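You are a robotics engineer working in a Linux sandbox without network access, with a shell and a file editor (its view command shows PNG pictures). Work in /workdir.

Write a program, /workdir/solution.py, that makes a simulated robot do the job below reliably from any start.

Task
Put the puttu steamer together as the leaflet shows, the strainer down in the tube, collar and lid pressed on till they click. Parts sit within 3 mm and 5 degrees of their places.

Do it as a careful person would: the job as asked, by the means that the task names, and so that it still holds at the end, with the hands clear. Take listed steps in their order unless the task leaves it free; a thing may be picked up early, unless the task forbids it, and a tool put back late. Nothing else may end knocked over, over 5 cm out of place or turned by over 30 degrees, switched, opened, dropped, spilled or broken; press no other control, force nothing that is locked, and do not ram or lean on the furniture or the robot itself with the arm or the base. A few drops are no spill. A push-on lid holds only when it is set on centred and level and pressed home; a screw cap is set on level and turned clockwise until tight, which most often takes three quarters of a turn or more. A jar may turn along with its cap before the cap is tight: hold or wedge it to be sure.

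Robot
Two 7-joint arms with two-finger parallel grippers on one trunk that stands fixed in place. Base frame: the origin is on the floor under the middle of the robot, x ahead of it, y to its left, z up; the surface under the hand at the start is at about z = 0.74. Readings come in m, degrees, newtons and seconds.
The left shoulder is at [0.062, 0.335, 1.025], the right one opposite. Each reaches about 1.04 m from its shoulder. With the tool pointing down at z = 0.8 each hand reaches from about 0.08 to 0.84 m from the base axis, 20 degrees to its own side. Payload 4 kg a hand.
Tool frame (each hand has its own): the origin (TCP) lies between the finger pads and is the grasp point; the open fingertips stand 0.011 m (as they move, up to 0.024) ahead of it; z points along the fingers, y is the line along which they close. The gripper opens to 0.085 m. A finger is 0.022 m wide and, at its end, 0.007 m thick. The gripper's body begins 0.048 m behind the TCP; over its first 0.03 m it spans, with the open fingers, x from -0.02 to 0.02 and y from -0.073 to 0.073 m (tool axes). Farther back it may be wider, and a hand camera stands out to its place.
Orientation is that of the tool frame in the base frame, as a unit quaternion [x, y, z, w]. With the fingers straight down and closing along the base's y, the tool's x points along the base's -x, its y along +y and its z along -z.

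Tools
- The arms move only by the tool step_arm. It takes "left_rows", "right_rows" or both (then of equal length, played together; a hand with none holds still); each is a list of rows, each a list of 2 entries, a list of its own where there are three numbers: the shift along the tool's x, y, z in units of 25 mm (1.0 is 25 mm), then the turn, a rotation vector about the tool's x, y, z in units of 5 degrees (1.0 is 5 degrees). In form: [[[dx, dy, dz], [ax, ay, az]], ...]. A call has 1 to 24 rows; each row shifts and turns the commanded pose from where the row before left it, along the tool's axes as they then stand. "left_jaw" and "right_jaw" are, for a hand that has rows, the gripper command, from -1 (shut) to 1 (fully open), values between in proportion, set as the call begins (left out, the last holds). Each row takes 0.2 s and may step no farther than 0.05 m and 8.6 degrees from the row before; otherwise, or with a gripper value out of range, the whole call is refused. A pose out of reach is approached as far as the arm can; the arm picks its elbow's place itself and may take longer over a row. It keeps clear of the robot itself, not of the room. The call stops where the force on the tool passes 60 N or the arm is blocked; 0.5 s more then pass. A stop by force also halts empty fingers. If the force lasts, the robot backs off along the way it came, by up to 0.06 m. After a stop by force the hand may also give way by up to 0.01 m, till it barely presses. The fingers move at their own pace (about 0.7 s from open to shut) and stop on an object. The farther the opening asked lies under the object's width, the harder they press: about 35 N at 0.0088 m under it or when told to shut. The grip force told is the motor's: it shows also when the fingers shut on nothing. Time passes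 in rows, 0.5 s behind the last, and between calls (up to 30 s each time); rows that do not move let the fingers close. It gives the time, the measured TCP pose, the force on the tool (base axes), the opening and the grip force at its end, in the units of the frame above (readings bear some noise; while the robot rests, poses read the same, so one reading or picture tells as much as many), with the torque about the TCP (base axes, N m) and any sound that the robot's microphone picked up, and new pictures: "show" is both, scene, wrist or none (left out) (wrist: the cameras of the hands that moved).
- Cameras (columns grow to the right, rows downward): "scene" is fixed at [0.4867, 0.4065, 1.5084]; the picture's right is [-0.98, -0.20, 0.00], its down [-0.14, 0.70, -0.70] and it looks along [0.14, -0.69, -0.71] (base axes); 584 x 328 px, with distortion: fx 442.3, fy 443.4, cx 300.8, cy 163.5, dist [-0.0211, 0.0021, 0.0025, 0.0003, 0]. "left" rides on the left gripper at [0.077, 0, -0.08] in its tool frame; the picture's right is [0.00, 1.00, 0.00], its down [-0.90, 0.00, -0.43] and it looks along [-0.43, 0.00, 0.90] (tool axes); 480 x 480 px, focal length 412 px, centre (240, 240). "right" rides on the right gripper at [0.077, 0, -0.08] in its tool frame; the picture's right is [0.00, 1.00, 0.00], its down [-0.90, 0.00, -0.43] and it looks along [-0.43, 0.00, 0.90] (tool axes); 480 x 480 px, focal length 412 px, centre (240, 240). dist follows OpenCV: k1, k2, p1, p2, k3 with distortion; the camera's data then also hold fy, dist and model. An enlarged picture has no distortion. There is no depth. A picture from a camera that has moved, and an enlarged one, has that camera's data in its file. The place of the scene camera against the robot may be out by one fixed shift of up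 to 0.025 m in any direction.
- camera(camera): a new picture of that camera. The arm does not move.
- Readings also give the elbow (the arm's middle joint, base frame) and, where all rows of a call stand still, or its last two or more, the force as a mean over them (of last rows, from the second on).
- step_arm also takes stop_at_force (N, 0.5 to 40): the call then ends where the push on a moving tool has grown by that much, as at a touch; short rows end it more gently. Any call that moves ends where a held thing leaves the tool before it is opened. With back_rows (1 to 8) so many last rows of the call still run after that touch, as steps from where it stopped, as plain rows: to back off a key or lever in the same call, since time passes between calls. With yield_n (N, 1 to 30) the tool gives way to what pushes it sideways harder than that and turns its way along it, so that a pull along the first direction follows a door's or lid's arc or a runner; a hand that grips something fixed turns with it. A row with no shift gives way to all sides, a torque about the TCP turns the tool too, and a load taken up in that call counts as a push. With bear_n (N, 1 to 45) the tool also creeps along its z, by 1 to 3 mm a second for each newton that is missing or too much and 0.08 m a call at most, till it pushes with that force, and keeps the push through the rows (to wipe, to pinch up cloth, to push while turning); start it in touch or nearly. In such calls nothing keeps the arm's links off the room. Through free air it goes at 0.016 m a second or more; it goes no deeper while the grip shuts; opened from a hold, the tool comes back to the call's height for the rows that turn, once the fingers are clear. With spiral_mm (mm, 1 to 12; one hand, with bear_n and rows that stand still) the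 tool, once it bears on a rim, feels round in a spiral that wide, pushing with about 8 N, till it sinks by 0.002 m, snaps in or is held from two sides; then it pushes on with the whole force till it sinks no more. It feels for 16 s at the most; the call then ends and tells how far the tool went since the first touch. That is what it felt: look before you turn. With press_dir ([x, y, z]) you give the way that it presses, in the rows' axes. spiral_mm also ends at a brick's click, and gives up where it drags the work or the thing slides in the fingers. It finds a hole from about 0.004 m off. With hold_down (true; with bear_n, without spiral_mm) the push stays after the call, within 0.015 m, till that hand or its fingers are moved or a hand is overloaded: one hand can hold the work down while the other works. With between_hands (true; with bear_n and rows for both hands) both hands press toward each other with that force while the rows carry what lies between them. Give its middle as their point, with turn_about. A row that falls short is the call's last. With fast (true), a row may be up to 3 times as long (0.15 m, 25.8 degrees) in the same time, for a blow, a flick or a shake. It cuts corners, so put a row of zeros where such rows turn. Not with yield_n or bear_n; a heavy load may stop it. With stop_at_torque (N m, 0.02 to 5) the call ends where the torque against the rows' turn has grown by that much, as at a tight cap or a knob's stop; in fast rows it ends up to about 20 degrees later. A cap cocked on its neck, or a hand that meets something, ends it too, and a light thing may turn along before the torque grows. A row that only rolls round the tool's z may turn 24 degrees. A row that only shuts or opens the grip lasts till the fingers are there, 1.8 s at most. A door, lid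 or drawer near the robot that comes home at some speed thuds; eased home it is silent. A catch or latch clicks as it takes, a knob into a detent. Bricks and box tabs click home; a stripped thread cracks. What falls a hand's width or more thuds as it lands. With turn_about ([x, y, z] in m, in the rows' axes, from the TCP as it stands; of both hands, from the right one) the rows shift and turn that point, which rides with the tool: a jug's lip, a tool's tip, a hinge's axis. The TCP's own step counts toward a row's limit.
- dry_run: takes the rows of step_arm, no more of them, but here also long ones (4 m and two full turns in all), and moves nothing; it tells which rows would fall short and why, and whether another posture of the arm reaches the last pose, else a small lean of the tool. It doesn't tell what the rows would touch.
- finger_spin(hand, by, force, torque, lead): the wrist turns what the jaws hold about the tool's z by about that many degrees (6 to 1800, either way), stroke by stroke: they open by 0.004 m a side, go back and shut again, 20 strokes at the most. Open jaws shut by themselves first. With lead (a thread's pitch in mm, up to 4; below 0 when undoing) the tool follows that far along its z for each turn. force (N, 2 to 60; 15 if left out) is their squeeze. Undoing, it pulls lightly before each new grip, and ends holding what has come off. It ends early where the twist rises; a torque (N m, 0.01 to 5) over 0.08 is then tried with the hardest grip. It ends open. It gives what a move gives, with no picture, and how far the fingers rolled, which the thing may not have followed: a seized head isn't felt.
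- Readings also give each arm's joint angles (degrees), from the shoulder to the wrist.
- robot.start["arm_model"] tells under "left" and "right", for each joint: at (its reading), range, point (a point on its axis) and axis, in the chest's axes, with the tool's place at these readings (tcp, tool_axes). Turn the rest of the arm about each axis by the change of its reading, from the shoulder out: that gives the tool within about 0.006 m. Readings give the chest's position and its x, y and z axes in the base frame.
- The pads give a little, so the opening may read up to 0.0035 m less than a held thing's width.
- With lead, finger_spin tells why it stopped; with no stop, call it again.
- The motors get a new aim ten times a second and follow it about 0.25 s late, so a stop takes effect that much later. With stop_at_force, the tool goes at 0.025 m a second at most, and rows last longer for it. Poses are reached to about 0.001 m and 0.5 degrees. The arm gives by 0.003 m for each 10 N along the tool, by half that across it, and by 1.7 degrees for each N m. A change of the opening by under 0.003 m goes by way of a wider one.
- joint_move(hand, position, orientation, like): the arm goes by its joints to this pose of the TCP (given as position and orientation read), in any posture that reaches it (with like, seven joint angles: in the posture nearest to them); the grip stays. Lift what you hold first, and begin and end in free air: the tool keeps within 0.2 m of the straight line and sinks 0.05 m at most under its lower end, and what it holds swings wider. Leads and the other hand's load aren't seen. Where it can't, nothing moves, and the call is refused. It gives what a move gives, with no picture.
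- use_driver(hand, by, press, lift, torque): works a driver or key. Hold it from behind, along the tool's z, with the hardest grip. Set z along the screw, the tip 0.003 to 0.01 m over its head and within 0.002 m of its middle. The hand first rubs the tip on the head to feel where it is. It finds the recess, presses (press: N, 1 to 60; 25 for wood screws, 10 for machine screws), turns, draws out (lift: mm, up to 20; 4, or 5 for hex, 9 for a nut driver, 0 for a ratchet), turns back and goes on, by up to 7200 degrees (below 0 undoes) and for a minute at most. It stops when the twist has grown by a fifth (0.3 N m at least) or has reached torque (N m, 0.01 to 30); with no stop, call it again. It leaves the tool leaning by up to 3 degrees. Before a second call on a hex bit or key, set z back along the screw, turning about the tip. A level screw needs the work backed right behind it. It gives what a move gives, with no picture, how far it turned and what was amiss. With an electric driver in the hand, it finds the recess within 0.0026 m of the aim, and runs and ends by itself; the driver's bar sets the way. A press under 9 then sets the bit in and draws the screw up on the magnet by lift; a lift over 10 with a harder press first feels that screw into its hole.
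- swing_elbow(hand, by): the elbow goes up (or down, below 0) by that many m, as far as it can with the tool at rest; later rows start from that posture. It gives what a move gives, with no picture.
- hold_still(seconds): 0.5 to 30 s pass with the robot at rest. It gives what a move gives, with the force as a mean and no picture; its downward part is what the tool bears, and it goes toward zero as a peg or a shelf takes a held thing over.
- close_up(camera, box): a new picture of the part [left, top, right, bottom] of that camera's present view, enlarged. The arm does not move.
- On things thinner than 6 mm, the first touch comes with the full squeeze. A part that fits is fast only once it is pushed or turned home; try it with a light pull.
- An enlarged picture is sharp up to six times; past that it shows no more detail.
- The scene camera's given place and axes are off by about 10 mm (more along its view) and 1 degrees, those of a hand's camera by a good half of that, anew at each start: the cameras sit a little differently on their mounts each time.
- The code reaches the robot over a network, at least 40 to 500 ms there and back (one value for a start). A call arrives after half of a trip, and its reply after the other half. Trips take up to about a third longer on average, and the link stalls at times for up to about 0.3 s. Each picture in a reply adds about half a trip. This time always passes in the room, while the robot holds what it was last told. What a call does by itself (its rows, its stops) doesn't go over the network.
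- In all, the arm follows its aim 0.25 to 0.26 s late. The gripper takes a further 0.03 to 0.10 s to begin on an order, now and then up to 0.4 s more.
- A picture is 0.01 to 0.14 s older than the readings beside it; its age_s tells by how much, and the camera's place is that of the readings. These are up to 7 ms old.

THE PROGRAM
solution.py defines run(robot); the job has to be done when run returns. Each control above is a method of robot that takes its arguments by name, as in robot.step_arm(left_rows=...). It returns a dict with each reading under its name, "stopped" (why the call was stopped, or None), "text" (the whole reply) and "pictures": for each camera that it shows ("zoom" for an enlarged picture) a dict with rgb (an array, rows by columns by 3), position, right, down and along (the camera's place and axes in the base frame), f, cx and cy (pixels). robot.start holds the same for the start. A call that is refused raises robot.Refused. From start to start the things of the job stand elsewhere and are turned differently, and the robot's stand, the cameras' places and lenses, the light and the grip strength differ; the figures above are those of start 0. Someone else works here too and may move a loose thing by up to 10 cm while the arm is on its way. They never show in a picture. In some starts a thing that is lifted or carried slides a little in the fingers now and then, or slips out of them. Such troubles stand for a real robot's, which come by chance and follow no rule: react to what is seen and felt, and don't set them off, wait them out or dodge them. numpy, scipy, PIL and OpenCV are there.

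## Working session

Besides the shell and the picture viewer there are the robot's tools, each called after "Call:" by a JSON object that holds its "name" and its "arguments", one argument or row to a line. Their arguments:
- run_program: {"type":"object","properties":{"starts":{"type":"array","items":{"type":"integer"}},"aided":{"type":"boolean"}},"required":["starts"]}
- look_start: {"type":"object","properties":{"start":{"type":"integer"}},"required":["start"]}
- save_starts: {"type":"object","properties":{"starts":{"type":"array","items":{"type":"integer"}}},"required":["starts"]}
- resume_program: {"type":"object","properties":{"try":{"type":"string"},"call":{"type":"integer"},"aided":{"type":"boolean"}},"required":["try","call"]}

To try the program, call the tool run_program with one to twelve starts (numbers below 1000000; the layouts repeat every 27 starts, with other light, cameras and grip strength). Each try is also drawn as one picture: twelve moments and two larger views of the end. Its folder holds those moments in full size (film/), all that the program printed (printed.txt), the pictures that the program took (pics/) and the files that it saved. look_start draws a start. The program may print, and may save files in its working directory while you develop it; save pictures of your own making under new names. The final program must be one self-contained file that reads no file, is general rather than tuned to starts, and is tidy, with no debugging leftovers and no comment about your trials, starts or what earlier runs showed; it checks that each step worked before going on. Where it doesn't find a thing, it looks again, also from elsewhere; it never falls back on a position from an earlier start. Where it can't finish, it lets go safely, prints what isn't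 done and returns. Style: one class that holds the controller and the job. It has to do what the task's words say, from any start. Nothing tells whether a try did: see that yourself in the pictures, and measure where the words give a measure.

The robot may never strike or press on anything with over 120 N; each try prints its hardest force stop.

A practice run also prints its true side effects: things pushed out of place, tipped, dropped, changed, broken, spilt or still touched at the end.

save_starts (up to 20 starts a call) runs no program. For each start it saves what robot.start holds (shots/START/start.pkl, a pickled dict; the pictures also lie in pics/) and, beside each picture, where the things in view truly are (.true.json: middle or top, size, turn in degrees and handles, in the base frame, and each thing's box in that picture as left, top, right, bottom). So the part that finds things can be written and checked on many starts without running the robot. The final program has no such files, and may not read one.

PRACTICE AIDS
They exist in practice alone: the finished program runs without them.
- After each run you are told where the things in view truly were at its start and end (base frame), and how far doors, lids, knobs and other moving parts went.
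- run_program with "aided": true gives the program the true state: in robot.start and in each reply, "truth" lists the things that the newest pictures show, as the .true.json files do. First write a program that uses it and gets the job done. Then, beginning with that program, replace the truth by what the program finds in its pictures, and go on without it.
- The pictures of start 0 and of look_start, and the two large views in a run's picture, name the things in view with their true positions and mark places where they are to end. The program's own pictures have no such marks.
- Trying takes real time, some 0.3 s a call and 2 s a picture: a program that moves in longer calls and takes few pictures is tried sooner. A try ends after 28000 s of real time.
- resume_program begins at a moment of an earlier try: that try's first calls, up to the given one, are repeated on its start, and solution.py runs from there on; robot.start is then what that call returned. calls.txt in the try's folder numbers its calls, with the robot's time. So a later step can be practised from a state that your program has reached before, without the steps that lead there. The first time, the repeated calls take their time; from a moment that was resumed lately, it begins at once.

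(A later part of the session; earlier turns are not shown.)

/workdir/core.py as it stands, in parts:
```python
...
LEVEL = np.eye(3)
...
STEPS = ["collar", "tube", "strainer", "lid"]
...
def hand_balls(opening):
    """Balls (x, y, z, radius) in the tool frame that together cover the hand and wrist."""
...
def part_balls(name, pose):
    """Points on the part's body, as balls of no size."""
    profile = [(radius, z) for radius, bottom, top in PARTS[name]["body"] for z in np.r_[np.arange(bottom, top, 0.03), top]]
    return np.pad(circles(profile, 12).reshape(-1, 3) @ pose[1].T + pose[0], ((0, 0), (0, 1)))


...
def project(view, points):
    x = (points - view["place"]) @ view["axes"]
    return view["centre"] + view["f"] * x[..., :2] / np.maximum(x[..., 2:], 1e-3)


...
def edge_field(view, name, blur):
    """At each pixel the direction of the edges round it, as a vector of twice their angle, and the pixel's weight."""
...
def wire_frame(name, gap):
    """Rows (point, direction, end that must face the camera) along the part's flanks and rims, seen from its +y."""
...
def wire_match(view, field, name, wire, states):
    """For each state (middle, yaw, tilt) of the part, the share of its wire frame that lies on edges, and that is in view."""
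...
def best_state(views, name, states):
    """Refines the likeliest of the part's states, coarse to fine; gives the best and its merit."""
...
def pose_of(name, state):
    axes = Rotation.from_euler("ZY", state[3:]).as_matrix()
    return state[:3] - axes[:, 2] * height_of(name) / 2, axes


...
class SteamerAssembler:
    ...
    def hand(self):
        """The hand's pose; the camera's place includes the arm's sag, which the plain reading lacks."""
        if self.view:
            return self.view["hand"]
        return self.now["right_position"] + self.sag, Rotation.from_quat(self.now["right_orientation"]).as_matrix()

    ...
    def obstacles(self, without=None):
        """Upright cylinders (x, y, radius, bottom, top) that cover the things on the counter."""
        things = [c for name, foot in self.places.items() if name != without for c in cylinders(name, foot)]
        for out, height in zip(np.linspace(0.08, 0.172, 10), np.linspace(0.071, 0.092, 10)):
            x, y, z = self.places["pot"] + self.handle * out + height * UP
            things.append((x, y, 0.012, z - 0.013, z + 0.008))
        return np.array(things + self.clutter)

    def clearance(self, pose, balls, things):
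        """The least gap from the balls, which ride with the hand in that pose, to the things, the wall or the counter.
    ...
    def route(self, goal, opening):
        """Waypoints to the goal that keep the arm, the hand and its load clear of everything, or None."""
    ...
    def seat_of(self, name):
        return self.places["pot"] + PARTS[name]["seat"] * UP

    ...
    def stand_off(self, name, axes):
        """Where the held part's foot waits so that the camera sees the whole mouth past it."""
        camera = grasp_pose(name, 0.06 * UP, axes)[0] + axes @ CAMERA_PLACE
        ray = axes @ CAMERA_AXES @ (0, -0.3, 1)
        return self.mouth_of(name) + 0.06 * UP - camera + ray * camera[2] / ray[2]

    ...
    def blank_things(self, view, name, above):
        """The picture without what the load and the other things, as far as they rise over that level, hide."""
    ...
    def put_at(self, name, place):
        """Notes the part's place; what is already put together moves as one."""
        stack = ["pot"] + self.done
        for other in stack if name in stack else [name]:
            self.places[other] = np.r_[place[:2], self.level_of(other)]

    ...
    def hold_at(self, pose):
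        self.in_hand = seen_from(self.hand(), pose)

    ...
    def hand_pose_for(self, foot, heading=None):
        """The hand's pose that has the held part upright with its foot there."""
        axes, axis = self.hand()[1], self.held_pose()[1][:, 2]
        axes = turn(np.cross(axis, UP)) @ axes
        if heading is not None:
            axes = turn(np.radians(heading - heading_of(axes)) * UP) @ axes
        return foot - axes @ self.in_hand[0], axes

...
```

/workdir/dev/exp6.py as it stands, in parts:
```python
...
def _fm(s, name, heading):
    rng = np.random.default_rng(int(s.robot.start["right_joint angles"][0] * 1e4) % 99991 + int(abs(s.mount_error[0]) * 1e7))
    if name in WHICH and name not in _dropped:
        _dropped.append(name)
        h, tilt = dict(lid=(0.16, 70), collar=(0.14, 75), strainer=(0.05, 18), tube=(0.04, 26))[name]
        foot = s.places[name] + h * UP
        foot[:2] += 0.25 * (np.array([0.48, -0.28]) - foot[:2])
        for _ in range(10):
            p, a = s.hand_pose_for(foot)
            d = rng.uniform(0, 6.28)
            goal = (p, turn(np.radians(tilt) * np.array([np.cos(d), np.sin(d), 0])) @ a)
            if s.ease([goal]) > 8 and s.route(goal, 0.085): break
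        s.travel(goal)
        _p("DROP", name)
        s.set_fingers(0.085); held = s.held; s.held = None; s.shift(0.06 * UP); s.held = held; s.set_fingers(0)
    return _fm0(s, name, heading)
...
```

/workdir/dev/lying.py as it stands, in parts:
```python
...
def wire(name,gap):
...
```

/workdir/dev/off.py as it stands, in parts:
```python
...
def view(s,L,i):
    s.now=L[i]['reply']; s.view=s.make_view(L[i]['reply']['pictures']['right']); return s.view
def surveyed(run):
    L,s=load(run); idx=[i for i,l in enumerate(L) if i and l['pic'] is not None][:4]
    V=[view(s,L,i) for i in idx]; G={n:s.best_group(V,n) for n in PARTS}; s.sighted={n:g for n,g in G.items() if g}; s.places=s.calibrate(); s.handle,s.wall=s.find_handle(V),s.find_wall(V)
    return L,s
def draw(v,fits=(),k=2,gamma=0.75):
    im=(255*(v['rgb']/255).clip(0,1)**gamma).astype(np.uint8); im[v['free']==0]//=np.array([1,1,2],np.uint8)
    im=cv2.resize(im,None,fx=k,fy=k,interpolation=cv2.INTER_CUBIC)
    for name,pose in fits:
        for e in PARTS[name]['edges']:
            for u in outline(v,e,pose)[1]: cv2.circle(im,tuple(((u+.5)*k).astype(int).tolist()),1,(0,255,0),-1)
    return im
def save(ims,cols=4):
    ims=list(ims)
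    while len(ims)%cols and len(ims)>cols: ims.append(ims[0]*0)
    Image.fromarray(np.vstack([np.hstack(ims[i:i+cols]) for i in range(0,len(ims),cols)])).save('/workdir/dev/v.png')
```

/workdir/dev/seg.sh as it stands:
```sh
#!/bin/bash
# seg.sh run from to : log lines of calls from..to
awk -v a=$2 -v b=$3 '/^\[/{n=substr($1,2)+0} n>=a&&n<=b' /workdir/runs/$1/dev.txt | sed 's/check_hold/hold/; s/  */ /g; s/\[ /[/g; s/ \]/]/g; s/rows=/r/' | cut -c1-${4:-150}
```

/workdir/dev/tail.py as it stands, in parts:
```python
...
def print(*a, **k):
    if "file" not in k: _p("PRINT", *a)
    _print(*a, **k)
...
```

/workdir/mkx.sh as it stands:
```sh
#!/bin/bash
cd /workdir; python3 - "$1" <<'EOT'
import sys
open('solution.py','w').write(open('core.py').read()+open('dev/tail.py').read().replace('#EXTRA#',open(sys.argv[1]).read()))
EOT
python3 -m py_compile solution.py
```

View /workdir/runs/019_start2/film.png

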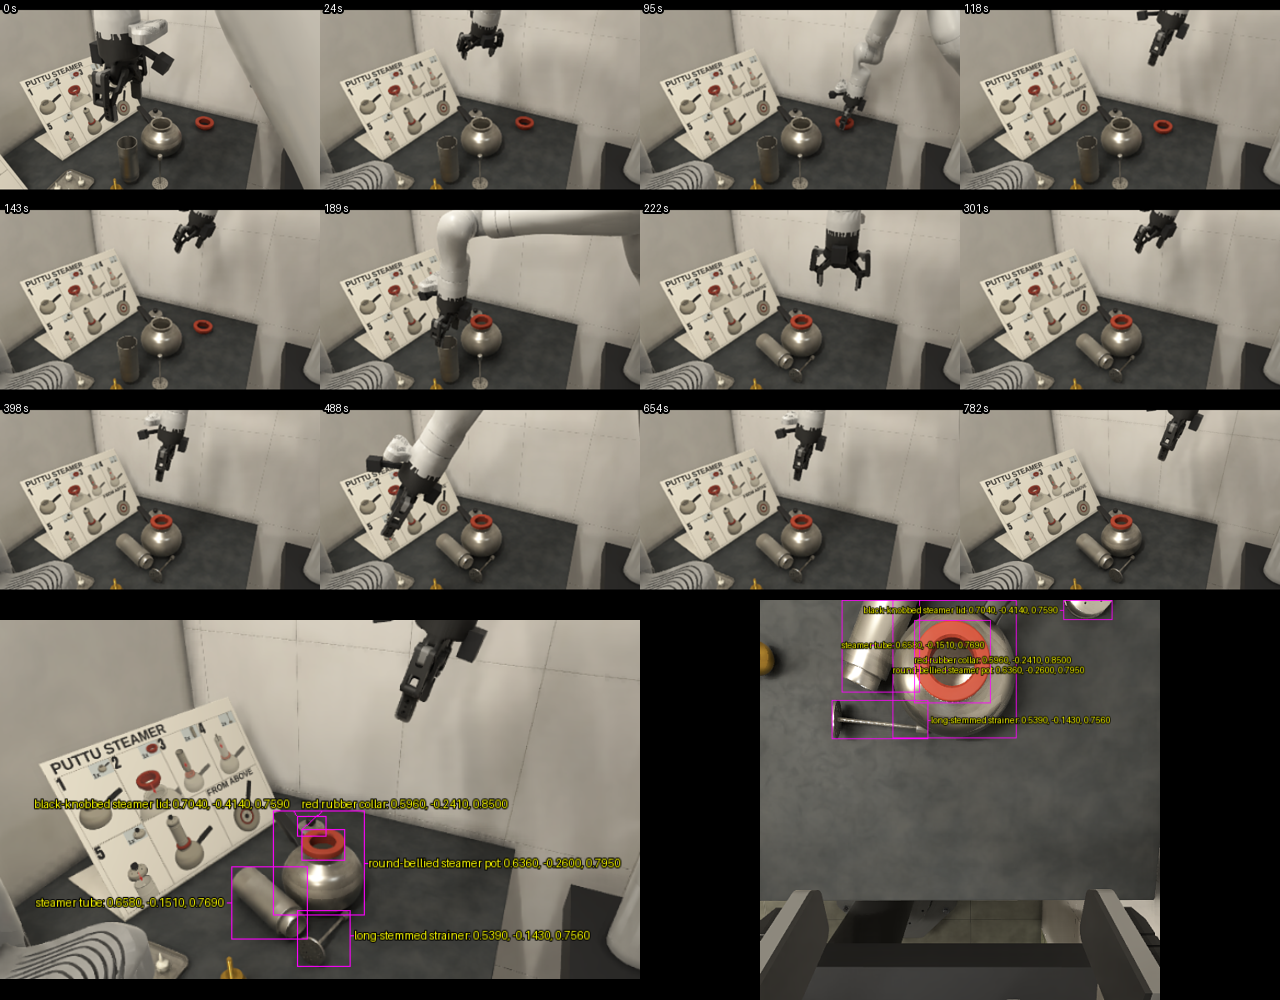

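```bash
cd /workdir/dev && cat off.py; cat t21.py | head -60; cat lying.py | head -30; cat mont.py
```

```text
import sys,pickle,importlib.util,numpy as np,cv2
from PIL import Image
sys.path.insert(0,'/workdir')
import core
from core import *
np.set_printoptions(precision=2,suppress=True,linewidth=170)
class Rb: pass
def load(run):
    L=pickle.load(open(f'/workdir/runs/{run}/log.pkl','rb')); r=Rb(); r.start=L[0]['reply']; s=SteamerAssembler(r)
    return L,s
def view(s,L,i):
    s.now=L[i]['reply']; s.view=s.make_view(L[i]['reply']['pictures']['right']); return s.view
def surveyed(run):
    L,s=load(run); idx=[i for i,l in enumerate(L) if i and l['pic'] is not None][:4]
    V=[view(s,L,i) for i in idx]; G={n:s.best_group(V,n) for n in PARTS}; s.sighted={n:g for n,g in G.items() if g}; s.places=s.calibrate(); s.handle,s.wall=s.find_handle(V),s.find_wall(V)
    return L,s
def draw(v,fits=(),k=2,gamma=0.75):
    im=(255*(v['rgb']/255).clip(0,1)**gamma).astype(np.uint8); im[v['free']==0]//=np.array([1,1,2],np.uint8)
    im=cv2.resize(im,None,fx=k,fy=k,interpolation=cv2.INTER_CUBIC)
    for name,pose in fits:
        for e in PARTS[name]['edges']:
            for u in outline(v,e,pose)[1]: cv2.circle(im,tuple(((u+.5)*k).astype(int).tolist()),1,(0,255,0),-1)
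    return im
def save(ims,cols=4):
    ims=list(ims)
    while len(ims)%cols and len(ims)>cols: ims.append(ims[0]*0)
    Image.fromarray(np.vstack([np.hstack(ims[i:i+cols]) for i in range(0,len(ims),cols)])).save('/workdir/dev/v.png')
from off import *
from lying import CASES
import time,core
bs=core.best_state
def spy(*a):
    r=bs(*a); print('   n',len(a[2]),'merit %.2f'%r[1],end=' '); return r
core.best_state=spy
ims=[]
for run,idx,names in CASES:
    L,s=surveyed(run); T=L[-1]['truth']
    for n in STEPS:
        t=T[n]; c=np.array(t['centre'])
        if t['tilt']<5: s.places[n]=c-UP*height_of(n)/2
        else: s.places.pop(n,None)
    for n in STEPS:
        t=T[n]; c=np.array(t['centre'])
        if c[2]>0.84: continue
        t0=time.time()
        V=[s.blank_things(view(s,L,i),n,s.counter) for i in idx if L[i]['pic'] is not None]
        try: st=s.state_on_counter(V,n)
        except Setback as e: print(run,n,e); continue
        print(run,n,t['tilt'],round(np.degrees(st[4])),(st[:3]-c)*1000,round((np.degrees(st[3])-t['yaw'])%180),f'{time.time()-t0:.1f}s',end=' ')
        if n in names:
            for v in V: blank_part(v,n,pose_of(n,st))
            t0=time.time(); C=s.find_clutter(V); print(len(C),f'{time.time()-t0:.1f}s',end=' ')
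            im=np.zeros((450,350,3),np.uint8); px=lambda x,y:(int((0.3-y)*390),int((1.0-x)*600*0.65))
            for x,y,r,b,top in C: cv2.circle(im,px(x,y),2,cv2.applyColorMap(np.uint8([[min(255,(top-b)/0.1*255+20)]]),cv2.COLORMAP_TURBO)[0,0,::-1].tolist(),-1)
            for x,y,r,b,top in s.obstacles(): cv2.circle(im,px(x,y),int(r*390),(120,120,120),1)
            for x,y,z,_ in part_balls(n,pose_of(n,st)): cv2.circle(im,px(x,y),0,(255,255,255),-1)
            cv2.line(im,px(0,s.wall),px(1,s.wall),(255,255,255)); ims.append(im[:300])
            if names[n]:
                r=bs([s.blank_things(view(s,L,names[n]),n,s.counter+0.04)],n,st[None]) if L[names[n]]['pic'] is not None else None
                if r: print('close',(r[0][:3]-c)*1000,round((np.degrees(r[0][3])-t['yaw'])%180),'%.2f'%r[1],end='')
        print()
save(ims,5)
from off import *
import time
SH={'tube':dict(drums=[(0.023,0,0.018),(0.029,0.018,0.155)],rests=[(90,0.029)]),
 'strainer':dict(drums=[(0.025,0,0.003),(0.0027,0.003,0.106),(0.007,0.106,0.122)],rests=[(99,0.016)]),
 'lid':dict(drums=[(0.0318,0,0.015)],rests=[(133,0.020)]),
 'collar':dict(drums=[(0.032,0,0.012),(0.039,0.012,0.024)],rests=[(180,0.012),(90,0.039)])}
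def edge_field(view,channel,blur,soft=9):
    gx,gy=cv2.Sobel(view[channel],-1,1,0)/8,cv2.Sobel(view[channel],-1,0,1)/8
    field=np.dstack([gx**2-gy**2,2*gx*gy])/(gx**2+gy**2+soft)[...,None]*view['free'][...,None]
    return np.dstack([cv2.GaussianBlur(field,(0,0),blur),view['free']]).astype(np.float32)
def wire(name,gap):
    rows=[]
    for r,z0,z1 in SH[name]['drums']:
        rows+=[(s*r,0,z,0,0,1,0) for s in (-1,1) for z in np.arange(z0+gap/2,z1,gap)]
        for a in np.arange(gap/2/r,2*np.pi,gap/r):
            c,s=np.cos(a),np.sin(a)
            rows+=[(r*c,r*s,z,-s,c,0,end*(s<0)) for z,end in ((z0,-1),(z1,1))]
    w=np.array(rows,np.float32); w[:,2]-=height_of(name)/2
    return w
def axis_of(p): return np.stack([np.sin(p[...,4])*np.cos(p[...,3]),np.sin(p[...,4])*np.sin(p[...,3]),np.cos(p[...,4])],-1)
def wire_px(view,w,poses):
    c=((poses[:,:3]-view['place'])@view['axes']).astype(np.float32); ax=(axis_of(poses)@view['axes']).astype(np.float32)
    side=np.cross(ax,c); side/=np.linalg.norm(side,axis=1,keepdims=True).clip(1e-6)
    frame=np.stack([side,np.cross(ax,side),ax],2)
    x=frame@w[:,:3].T+c[...,None]; t=frame@w[:,3:6].T
    u=x[:,:2]/x[:,2:].clip(1e-3); d=t[:,:2]-u*t[:,2:]
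    vis=w[:,6]*(ax*c).sum(1)[:,None]<=0
    return (view['centre'].astype(np.float32)+np.float32(view['f'])*u.transpose(0,2,1)),d[:,0],d[:,1],vis
def wire_score(view,field,w,poses):
    px,dx,dy,vis=wire_px(view,w,poses)
import sys, numpy as np
from PIL import Image
# usage: mont.py out cols size files... (suffix :r rotates 180)
out,cols,size=sys.argv[1],int(sys.argv[2]),int(sys.argv[3])
fs=sys.argv[4:]
rows=(len(fs)+cols-1)//cols
M=Image.new('RGB',(cols*size,rows*size))
for i,f in enumerate(fs):
    r=f.endswith(':r'); f=f[:-2] if r else f
    im=Image.open(f).convert('RGB')
    if r: im=im.rotate(180)
    k=size/max(im.size); im=im.resize((int(im.size[0]*k),int(im.size[1]*k)),Image.LANCZOS)
    M.paste(im,((i%cols)*size,(i//cols)*size))
M.save(out)
```

```bash
cd /workdir && dev/seg.sh 019_start2 52 68 130 | grep -v route | head -70; dev/seg.sh 019_start1 140 162 170
```

```text
[52] t=198.9 r8 p=[587. -113.4 930.] F=[0. 0.2 -0.7] w=57.4 
 travel q=[30. 53. 40. 55. -42. 96. 2.] elbow y -0.1666 
DROP tube
[53] t=200.5 r3 jaw=1.0 p=[587. -113.3 929.9] F=[-0.7 1. 0.] w=84.7 
[54] t=201.9 r4 p=[585.5 -114.1 989.3] F=[0.4 0.8 0.4] w=84.7 
[55] t=203.9 r3 jaw=-1.0 p=[585.5 -114.1 989.1] F=[0.3 -0.3 -0.4] w=0.2 
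PRINT the tube slipped out of the fingers
[56] t=206.4 r8 jaw=0.88 p=[594.8 -244.3 1052.4] F=[-0.4 0.1 -0.6] w=80.5 
 travel q=[37. 30. 48. 75. -24. 76. 18.] elbow y -0.2077 
 inspect tube None clicks 0 m [-20 -9] sh [100 100] 
[57] t=208.5 r7 p=[498.1 -245.4 1101.7] F=[-0.3 -0.4 -0.1] w=80.5 
[58] t=210.0 joint_move position=[0.5, -0.25, 1.1] p=[500.2 -250.1 1100.] F=[-0.6 0.9 -0.3] w=80.5 
[59] t=211.8 r6 jaw=1.0 p=[500.9 -280.9 1100.8] F=[-0.6 0.2 -0.7] w=85.2 
 travel q=[44. 8. 43. 92. -5. 68. -1.] elbow y -0.2921 
[60] t=214.9 r12 jaw=1.0 p=[555.5 -79.9 1101.6] F=[-0.6 0.5 0.3] w=85.2 
 travel q=[37. 16. 25. 85. -27. 59. 45.] elbow y -0.2622 
[61] t=218.8 r16 jaw=1.0 p=[641.8 -300.8 1081.2] F=[0.2 0.6 -0.5] w=85.2 
 travel q=[47. 33. 58. 74. -10. 65. -41.] elbow y -0.1626 
[62] t=221.9 r12 jaw=1.0 p=[450.2 -150.3 1080.7] F=[0. -0.3 0.6] w=85.2 
 travel q=[70. 26. 67. 81. -19. 88. -85.] elbow y -0.1554 
[63] t=225.1 r12 jaw=1.0 p=[419.9 -328.9 1101.] F=[-0.4 -0.5 0.6] w=85.2 
 travel q=[65. -1. 62. 98. 4. 75. -24.] elbow y -0.3354 
[64] t=228.2 r12 jaw=1.0 p=[436.7 -20.4 1101.2] F=[-1. 0.3 -0.7] w=85.2 
 travel q=[76. 16. 46. 84. -9. 70. -11.] elbow y -0.2122 
[65] t=231.3 r12 jaw=1.0 p=[658. 78.6 1063.9] F=[-0.2 -0.2 -0.2] w=85.2 
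 travel q=[54. 37. 37. 66. -28. 49. 12.] elbow y -0.1261 
[66] t=234.1 r10 jaw=1.0 p=[682.7 -140.6 1101.1] F=[-0.6 -0.2 0.1] w=85.2 
 travel q=[51. 32. 52. 72. -23. 56. -2.] elbow y -0.1616 
[67] t=237.2 r12 jaw=1.0 p=[546.7 -359.6 1101.5] F=[0.4 0.8 -0.6] w=85.2 
 travel q=[60. 16. 72. 93. -7. 58. -20.] elbow y -0.2313 
 best_state tube 9 149389 [838.7 -358. 817.] [0. 0.] 0.33
PRINT the tube was not found
[68] t=270.1 r11 jaw=0.88 p=[594. -240.7 1052.4] F=[0. 0.2 0.4] w=80.3 
 travel q=[38. 29. 49. 76. -25. 75. 18.] elbow y -0.2056 
 inspect tube None clicks 0 m [-25 -21] sh [100 100] 
[140] t=523.9 r3 jaw=-0.55 p=[579.7 -172.2 1004.3] F=[-0.4 -0.5 0.4] w=18.8 
[141] t=525.5 r5 p=[578.7 -172.1 1048.8] F=[-0.9 -0.1 -0.8] w=18.8 
 locate tube off 0.1 foot [582.4 -170.9 843.7] tilt 0.0 | err [0.4 0.1 -0.8] tt 0 
 inspect strainer d=[0.5 0.1 0.] tilt 0.0 foot [582.9 -170.7 865.2] tilt 0.0 | err [-0.1 0.3 -0.8] tt 0 clicks 0 m [19 77] sh [100 100] 
 plan lid heading 0 lean 10 slant 0 set 17 (2.9s)
 route [578 -171 1047] [568 -260 1047] [558 -349 1047] [558 -349 873] 
[142] t=532.9 r14 jaw=0.18 p=[558.6 -349.4 874.3] F=[-0.2 -0.4 -0.3] w=49.7 
 travel q=[-4. 30. -1. 102. 0. 38. 2.] elbow y -0.3498 
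 locate lid off 0.1 foot [560.8 -348.5 739.2] tilt 0.0 | err [-0.2 0.5 -0.3] tt 0 
[143] t=535.1 r4 p=[556.8 -349.4 817.] F=[-0.6 0. 0.6] w=49.7 
 locate lid off 0.3 foot [560.5 -348.8 739.2] tilt 0.0 | err [-0.5 0.2 -0.3] tt 0 
[144] t=538.4 r10 saf=4 p=[558.8 -349.7 789.7] F=[0.3 -0.3 -0.4] w=49.7 
 locate lid off 0.5 foot [560.1 -348.5 739.2] tilt 0.0 | err [-0.9 0.5 -0.3] tt 0 
[145] t=541.0 r3 jaw=-1.0 p=[558.5 -349.6 789.3] F=[-0.8 0.7 -0.1] w=22.8 
[146] t=542.8 r6 p=[558.4 -348.4 838.6] F=[-0.5 -0.3 -0.3] w=22.8 
 hold [-6.4 0.2 48.4] foot [560.5 -347.7 788.2] tilt 1.6 | err [-1.1 0.3 -1.3] tt 0 m [92 42] sh [55 57] 
 route None 
 route None 
 route None (20.3s)
 route [558 -348 1100] [529 -299 1100] [500 -250 1100] [500 -250 1100] 
[147] t=566.5 r12 p=[501.2 -249.8 1102.] F=[-0.3 0.3 -1.3] w=22.8 
[148] t=569.4 joint_move position=[0.5, -0.25, 1.1] p=[499.8 -249.5 1100.] F=[0.2 -0.5 -0.8] w=22.8 
 route None (17.8s)
PRINT the arm has no free way
 plan_landing [398.4 -45.8 788.8] heading 0 lean 10 tilt 1 (2.7s)
 route [500 -249 1098] [449 -147 1098] [398 -46 1098] [398 -46 829] 
[149] t=593.8 r16 p=[399.1 -47.7 830.] F=[-0.5 -0.1 -1.2] w=22.8 
 travel q=[61. 31. 23. 114. -11. 29. -33.] elbow y -0.1399 
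[150] t=597.6 r17 saf=2 p=[399.2 -44.9 789.3] F=[-0.6 0.1 -0.8] w=22.8 STOP touch 16
[151] t=599.4 r3 jaw=0.24 p=[399.2 -44.8 789.3] F=[-0.3 0.2 -0.5] w=52.5 
[152] t=601.2 r6 p=[400.3 -45.5 833.5] F=[0.3 1. -0.4] w=52.5 
 plan lid heading 0 lean 10 slant 0 set 17 (3.3s)
 route [400 -45 872] [399 -45 872] [399 -45 872] [399 -45 872] 
[153] t=606.6 r7 jaw=0.18 p=[397.9 -44.8 874.4] F=[-0.3 0. 0.5] w=50.3 
 travel q=[64. 27. 26. 111. -7. 37. -36.] elbow y -0.1618 
 locate lid off 0.4 foot [401.6 -44.4 739.2] tilt 0.0 | err [-0.4 0.6 -0.3] tt 0 
[154] t=608.9 r4 p=[399.5 -44.7 817.] F=[-0.2 1.1 0.2] w=50.3 
 locate lid off 0.1 foot [401.7 -44.3 739.2] tilt 0.0 | err [-0.3 0.7 -0.3] tt 0 
[155] t=612.4 r10 saf=4 p=[398.5 -45. 787.9] F=[1. -0.1 0.5] w=50.3 
 locate lid off 0.8 foot [400.9 -44.5 739.2] tilt 0.0 | err [-1.1 0.5 -0.3] tt 0 
[156] t=614.6 r3 jaw=-1.0 p=[398.5 -44.9 788.1] F=[-0.4 0. 0.] w=22.8 
[157] t=616.4 r6 p=[398.2 -45.1 838.5] F=[-0.8 0.2 -0.7] w=22.8 
 hold [-5. 0.2 47.2] foot [401.1 -44.4 789.7] tilt 2.2 | err [-0.7 0.5 -0.8] tt 1 m [94 43] sh [55 54] 
 route [398 -44 1106] [461 -116 1106] [524 -188 1106] [524 -188 1106] 
[158] t=620.4 r16 p=[526.2 -186.5 1108.7] F=[0.6 0.7 0.4] w=22.8 
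 travel q=[39. 20. 33. 74. -12. 82. 10.] elbow y -0.2407 
 hold [-4.9 0.3 47.] foot [527.3 -185.8 1060.] tilt 0.2 | err [-0.7 0.3 -1.5] tt 2 m [95 37] sh [55 54] 
 locate tube off 0.2 foot [582.4 -170.7 843.7] tilt 0.0 | err [0.4 0.3 -0.8] tt 0 
[159] t=622.8 r6 p=[580.1 -172.8 1061.2] F=[-0.2 0.3 -0.4] w=22.8 
 hold [-5. 0.2 47.] foot [581.4 -172. 1012.1] tilt 0.2 | err [-0.6 0. -1.4] tt 2 m [92 36] sh [55 54] 
[160] t=624.2 r3 p=[580.6 -171.7 1051.6] F=[-0.7 -0.2 -0.4] w=22.8 
 hold [-5. 0.2 47.1] foot [581.8 -170.7 1003.1] tilt 0.2 | err [-0.2 0.3 -1.4] tt 2 m [95 41] sh [55 54] 
[161] t=626.6 r11 saf=3 p=[580.8 -171.6 1034.] F=[1. 0.1 0.6] w=22.8 STOP touch 8 heard: pop
 hold [-4.4 0.2 47.1] foot [582.3 -170.5 985.4] tilt 1.5 | err [-1.2 0.4 -1.2] tt 0 m [89 37] sh [55 54] 
[162] t=629.6 r24 saf=14 p=[580.5 -172.2 1032.3] F=[-0.3 0.5 0.2] w=22.8 STOP touch 11 heard: snap, snap
 hold [-4.5 0.3 48.2] foot [582.1 -171. 982.5] tilt 5.0 | err [-1.5 -0.5 -3.1] tt 0 m [86 32] sh [55 57] 
 lower_in lid short -2.2 
```

```bash
cd /workdir/dev && cat > t24.py <<'EOF'
from off import *
import collections
L,s=surveyed('019_start1')
for n in STEPS[:3]: s.done.append(n); s.places[n]=s.seat_of(n)
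s.put_at('pot',np.array([0.5824,-0.1709,0]))
view(s,L,146); s.held='lid'; s.hold_at((np.array([560.5,-347.7,788.2])/1000,LEVEL))
s.view=None; s.now=L[148]['reply']
axes=s.hand_pose_for(0,17)[1]; goal=s.hand_pose_for(s.stand_off('lid',axes),17); print(goal[0],s.hand()[0],s.now['right_joint angles'])
why=collections.Counter(); h0=s.rehearse
def reh(poses,q):
    r=h0(poses,q); why[round(r)if r<1e9 else r]+=1; return r
s.rehearse=reh
print(s.route(goal,0.0228),why)
balls=np.r_[hand_balls(0.0228), part_balls(s.held, s.in_hand)]
print(s.clearance(goal,balls,s.obstacles(without='lid')),s.wall)
for l in L[140:160]: print(l['reply']['right_joint angles'])
EOF
python3 t24.py
cat > t25.py <<'EOF'
from off import *
run=sys.argv[1]; idx=range(int(sys.argv[2]),int(sys.argv[3])+1); n=sys.argv[4]
L,s=surveyed(run); T=L[idx[-1]]['truth']
for m in STEPS[:STEPS.index(n)]: s.done.append(m); s.places[m]=s.seat_of(m)
s.places.pop(n)
V=[s.blank_things(view(s,L,i),n,s.counter) for i in idx if L[i]['pic'] is not None]
t=T[n]; print(t['centre'],t['yaw'],t['tilt'])
st=np.array([[*t['centre'],np.radians(t['yaw']+k),np.radians(t['tilt'])] for k in (90,270)])
b,m=best_state(V,n,st); print(b,m)
w=wire_frame(n,0.005)
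for v in V: print(wire_match(v,edge_field(v,n,0.7),n,w,b[None]).ravel())
ims=[]
for v in V:
    im=draw(v,k=1)
    for u in project(v,part_balls(n,pose_of(n,b))[:,:3]): cv2.circle(im,tuple(u.astype(int).tolist()),0,(0,255,0),-1)
    ims.append(im)
save(ims,3)
EOF
python3 t25.py 019_start2 59 67 tube
```

```text
[ 0.52 -0.19  1.11] [ 0.5  -0.25  1.1 ] [45.0, 8.5, 38.5, 90.8, -3.4, 67.9, -6.5]
[(array([ 0.5 , -0.25,  1.11]), array([[ 0.97,  0.  ,  0.26],
       [ 0.  , -1.  , -0.  ],
       [ 0.26,  0.  , -0.97]])), (array([ 0.51, -0.22,  1.11]), array([[ 0.97,  0.15,  0.21],
       [ 0.15, -0.99,  0.03],
       [ 0.22,  0.  , -0.98]])), (array([ 0.52, -0.19,  1.11]), array([[ 0.94,  0.29,  0.17],
       [ 0.29, -0.96,  0.05],
       [ 0.18, -0.  , -0.98]])), (array([ 0.52, -0.19,  1.11]), array([[ 0.94,  0.29,  0.17],
       [ 0.29, -0.96,  0.05],
       [ 0.18, -0.  , -0.98]]))] Counter({39: 1})
0.052000000000000005 -0.4860000000000001
[11.9, 27.1, -7.7, 80.0, 4.2, 63.2, -3.4]
[12.0, 25.5, -7.7, 74.3, 3.9, 70.5, -3.1]
[-3.6, 30.2, -1.3, 101.5, 0.2, 38.4, 2.3]
[-3.6, 35.9, -1.3, 105.0, 0.4, 29.3, 2.5]
[-3.4, 39.0, -1.0, 106.0, 0.3, 24.9, 2.3]
[-3.4, 39.1, -1.0, 106.0, 0.3, 24.9, 2.3]
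[-3.3, 33.6, -1.1, 104.0, 0.3, 32.4, 2.1]
[8.2, 8.3, -5.1, 89.1, 4.8, 68.4, -14.3]
[45.0, 8.5, 38.5, 90.8, -3.4, 67.9, -6.5]
[61.0, 31.4, 23.1, 113.9, -10.6, 29.2, -33.0]
[59.4, 36.7, 20.5, 114.7, -12.5, 23.5, -32.3]
[59.4, 36.7, 20.5, 114.7, -12.5, 23.5, -32.3]
[61.5, 31.5, 23.5, 112.9, -10.0, 30.7, -33.7]
[63.7, 26.8, 25.6, 110.8, -7.4, 37.2, -35.7]
[60.0, 33.3, 21.7, 113.5, -11.0, 28.2, -33.0]
[58.5, 36.8, 19.6, 114.7, -12.5, 23.4, -32.2]
[58.4, 36.8, 19.6, 114.7, -12.5, 23.4, -32.1]
[61.1, 30.7, 23.0, 112.7, -9.6, 31.6, -34.0]
[38.9, 19.6, 33.0, 73.9, -11.7, 82.1, 9.7]
[34.6, 28.3, 31.3, 69.8, -15.8, 78.3, 11.9]
[0.658, -0.151, 0.769] 65.0 90
[ 0.66 -0.15  0.77  5.9   1.57] 0.2917684650237931
[0.25 0.74]
[0.33 0.93]
[0.27 0.8 ]
[0.12 0.66]
[0.02 0.09]
[0.19 0.68]
[0.01 0.05]
[0.31 0.95]
[0.04 0.34]
```

View /workdir/dev/v.png

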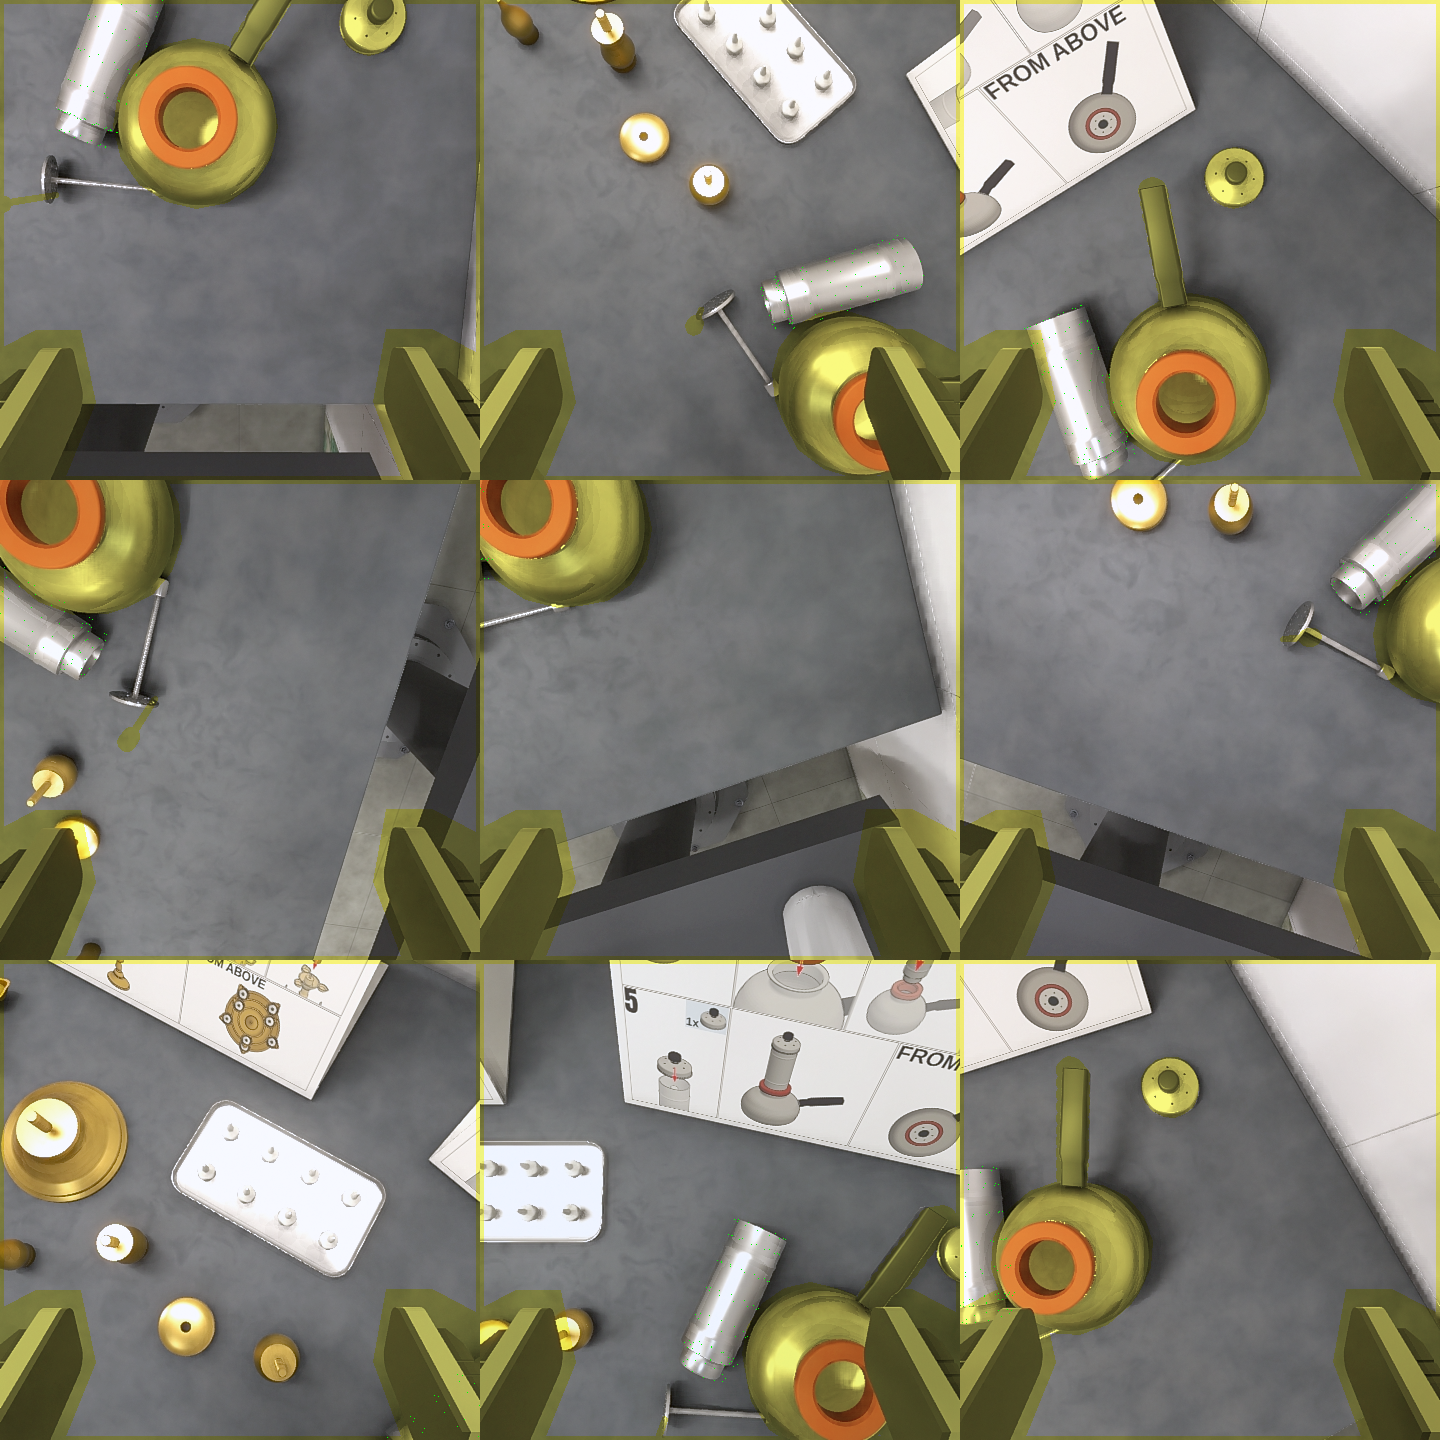

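```bash
cd /workdir/dev && cat >> t25.py <<'EOF'
def wire_px(view,wire,state):
    yaw,tilt=state[3:]; middle=(state[:3]-view['place'])@view['axes']; axis=np.array([np.sin(tilt)*np.cos(yaw),np.sin(tilt)*np.sin(yaw),np.cos(tilt)])@view['axes']
    side=np.cross(axis,middle); side/=np.linalg.norm(side); fr=np.stack([side,np.cross(axis,side),axis],1)
    p=wire[:,:3]@fr.T+middle; return view['centre']+view['f']*p[:,:2]/p[:,2:], (-middle@fr)[2]*wire[:,6]>=0
ims=[]
for k in map(int,sys.argv[5:]):
    v=V[k]; im=draw(v,k=4,gamma=1); px,vis=wire_px(v,w,b)
    for u in px[vis]: cv2.circle(im,tuple(((u+.5)*4).astype(int).tolist()),2,(255,0,0),-1)
    c=(px.mean(0)*4).astype(int).clip(350,1920-350); ims.append(im[c[1]-350:c[1]+350,c[0]-350:c[0]+350])
if ims: save(ims,2)
EOF
python3 t25.py 019_start2 59 67 tube 1 7 >/dev/null
```

```text
(no output)
```

View /workdir/dev/v.png

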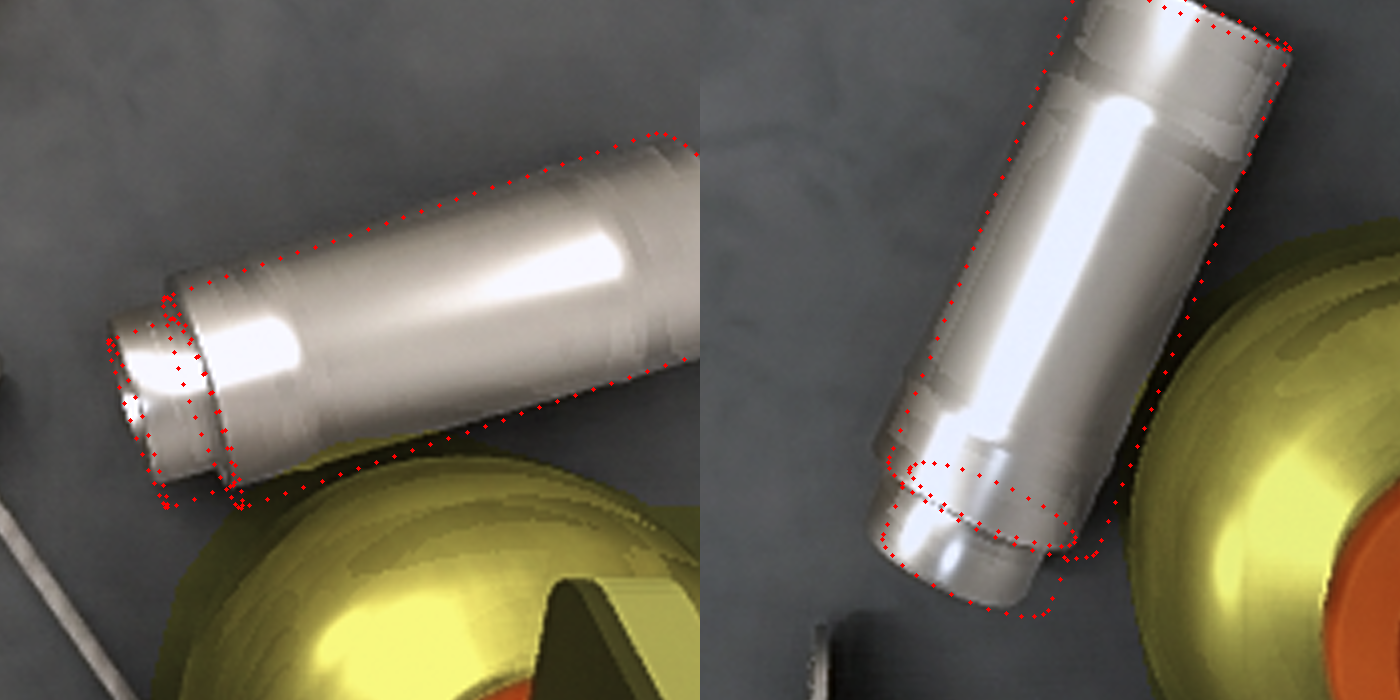

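```bash
cd /workdir/dev && cat > t26.py <<'EOF'
from off import *
run=sys.argv[1]; idx=range(int(sys.argv[2]),int(sys.argv[3])+1); n=sys.argv[4]
L,s=surveyed(run); T=L[idx[-1]]['truth']
for m in STEPS[:STEPS.index(n)]: s.done.append(m); s.places[m]=s.seat_of(m)
s.places.pop(n)
V=[s.blank_things(view(s,L,i),n,s.counter) for i in idx if L[i]['pic'] is not None]
t=T[n]; print(t['centre'],t['yaw'],t['tilt'])
st=np.array([*t['centre'],np.radians(t['yaw']+270),np.radians(t['tilt'])])
for blur,gap in ((4,.012),(2,.012),(1,.005),(.7,.005)):
    w=wire_frame(n,gap); F=[edge_field(v,n,blur) for v in V]
    G=np.array(list(product(np.arange(-.01,.0101,.001),np.arange(-.01,.0101,.001),[0],np.radians(np.arange(-12,12.1,1)),[0])))
    m,sh=sum(wire_match(v,f,n,w,st+G) for v,f in zip(V,F)); me=m/sh; k=me.argmax()
    print(blur,me[len(G)//2],me[k],G[k]*(1000,1000,1,57.3,1))
EOF
python3 t26.py 019_start2 59 67 tube; grep -n "route None" /workdir/runs/019_start4/dev.txt | head; cd ..; dev/seg.sh 019_start4 17 21 170
```

```text
[0.658, -0.151, 0.769] 65.0 90
4 0.10859684396728207 0.13025758519953667 [-1. -6.  0.  4.  0.]
2 0.1926837783307926 0.20346479040993304 [-0. -2.  0.  3.  0.]
1 0.26479447814350393 0.28641240216498765 [ 1. -0.  0.  0.  0.]
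0.7 0.28630765045839496 0.3176332709595141 [ 1. -0.  0.  0.  0.]
33:     route None 
37:     route None 
85:     route None 
181:     route None 
182:     route None 
183:     route None 
184:     route None 
185:     route None 
186:     route None 
187:     route None 
[17] t=91.8 r3 jaw=-1.0 p=[476.6 -288.3 767.6] F=[-1. 0.1 0.6] w=77.2 
[18] t=93.6 r6 p=[475.4 -287. 816.9] F=[-0.3 0.2 -0.7] w=77.2 
 hold [-3.9 -0.2 25.8] foot [476.6 -286.4 789.7] tilt 0.8 | err [0.8 0.6 -0.3] tt 0 m [96 91] sh [53 100] 
 route None 
 route [476 -287 1100] [488 -268 1100] [500 -250 1100] [500 -250 1100] 
[19] t=96.8 r11 p=[501.1 -251.7 1100.3] F=[-0.4 -0.3 -0.6] w=77.2 
[20] t=98.6 joint_move position=[0.5, -0.25, 1.1] p=[500.4 -250.4 1100.1] F=[0.2 0.5 -0.3] w=77.2 
 route None 
PRINT the arm has no free way
 plan_landing [399.2 -148.2 766.4] heading 0 lean 10 tilt 1 (4.2s)
 route [501 -250 1099] [450 -199 1099] [399 -148 1099] [399 -148 806] 
[21] t=106.5 r15 p=[399. -148.8 807.5] F=[0.3 -0.2 -0.9] w=77.2 
 travel q=[47. 29. 20. 126. -14. 18. -17.] elbow y -0.1836 
```

```bash
cd /workdir && grep -n "CASES" -A8 dev/lying.py | head -24; ./mkx.sh dev/exp4.py
```

```text
53:CASES=[('017_start41',range(44,52),{'collar':52,'tube':53,'strainer':54,'lid':55}),('017_start42',range(43,51),{'tube':52,'strainer':53,'collar':None}),('017_start53',range(43,51),{'tube':52}),('017_start29',range(41,49),{'lid':None}),('015_start9',range(57,65),{'lid':None}),('015_start11',range(53,61),{'strainer':None})]
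54-if __name__=='__main__':
55-  ims=[]
56:  for run,idx,names in CASES:
57-    L,s=surveyed(run); V=[view(s,L,i) for i in idx if L[i]['pic'] is not None]
58-    for n in names:
59-        t=L[-1]['truth'][n]; c=np.array(t['centre']); t0=time.time(); tr=[]
60-        for poses,sc in find(V,n,s.counter,(0.3,s.wall),(0.9,0.2)):
61-            ok=np.linalg.norm(poses[:,:2]-c[:2],axis=1)<0.012
62-            tr.append(f"{np.argmax(ok) if ok.any() else -1}:{sc[ok].max() if ok.any() else 0:.2f}/{sc[~ok].max() if (~ok).any() else 0:.2f}")
63-        p=poses[0]
64-        print(run,n,*tr,(p[:3]-c)*1000,round((np.degrees(p[3])-t['yaw'])%360),f'{time.time()-t0:.1f}s')
```

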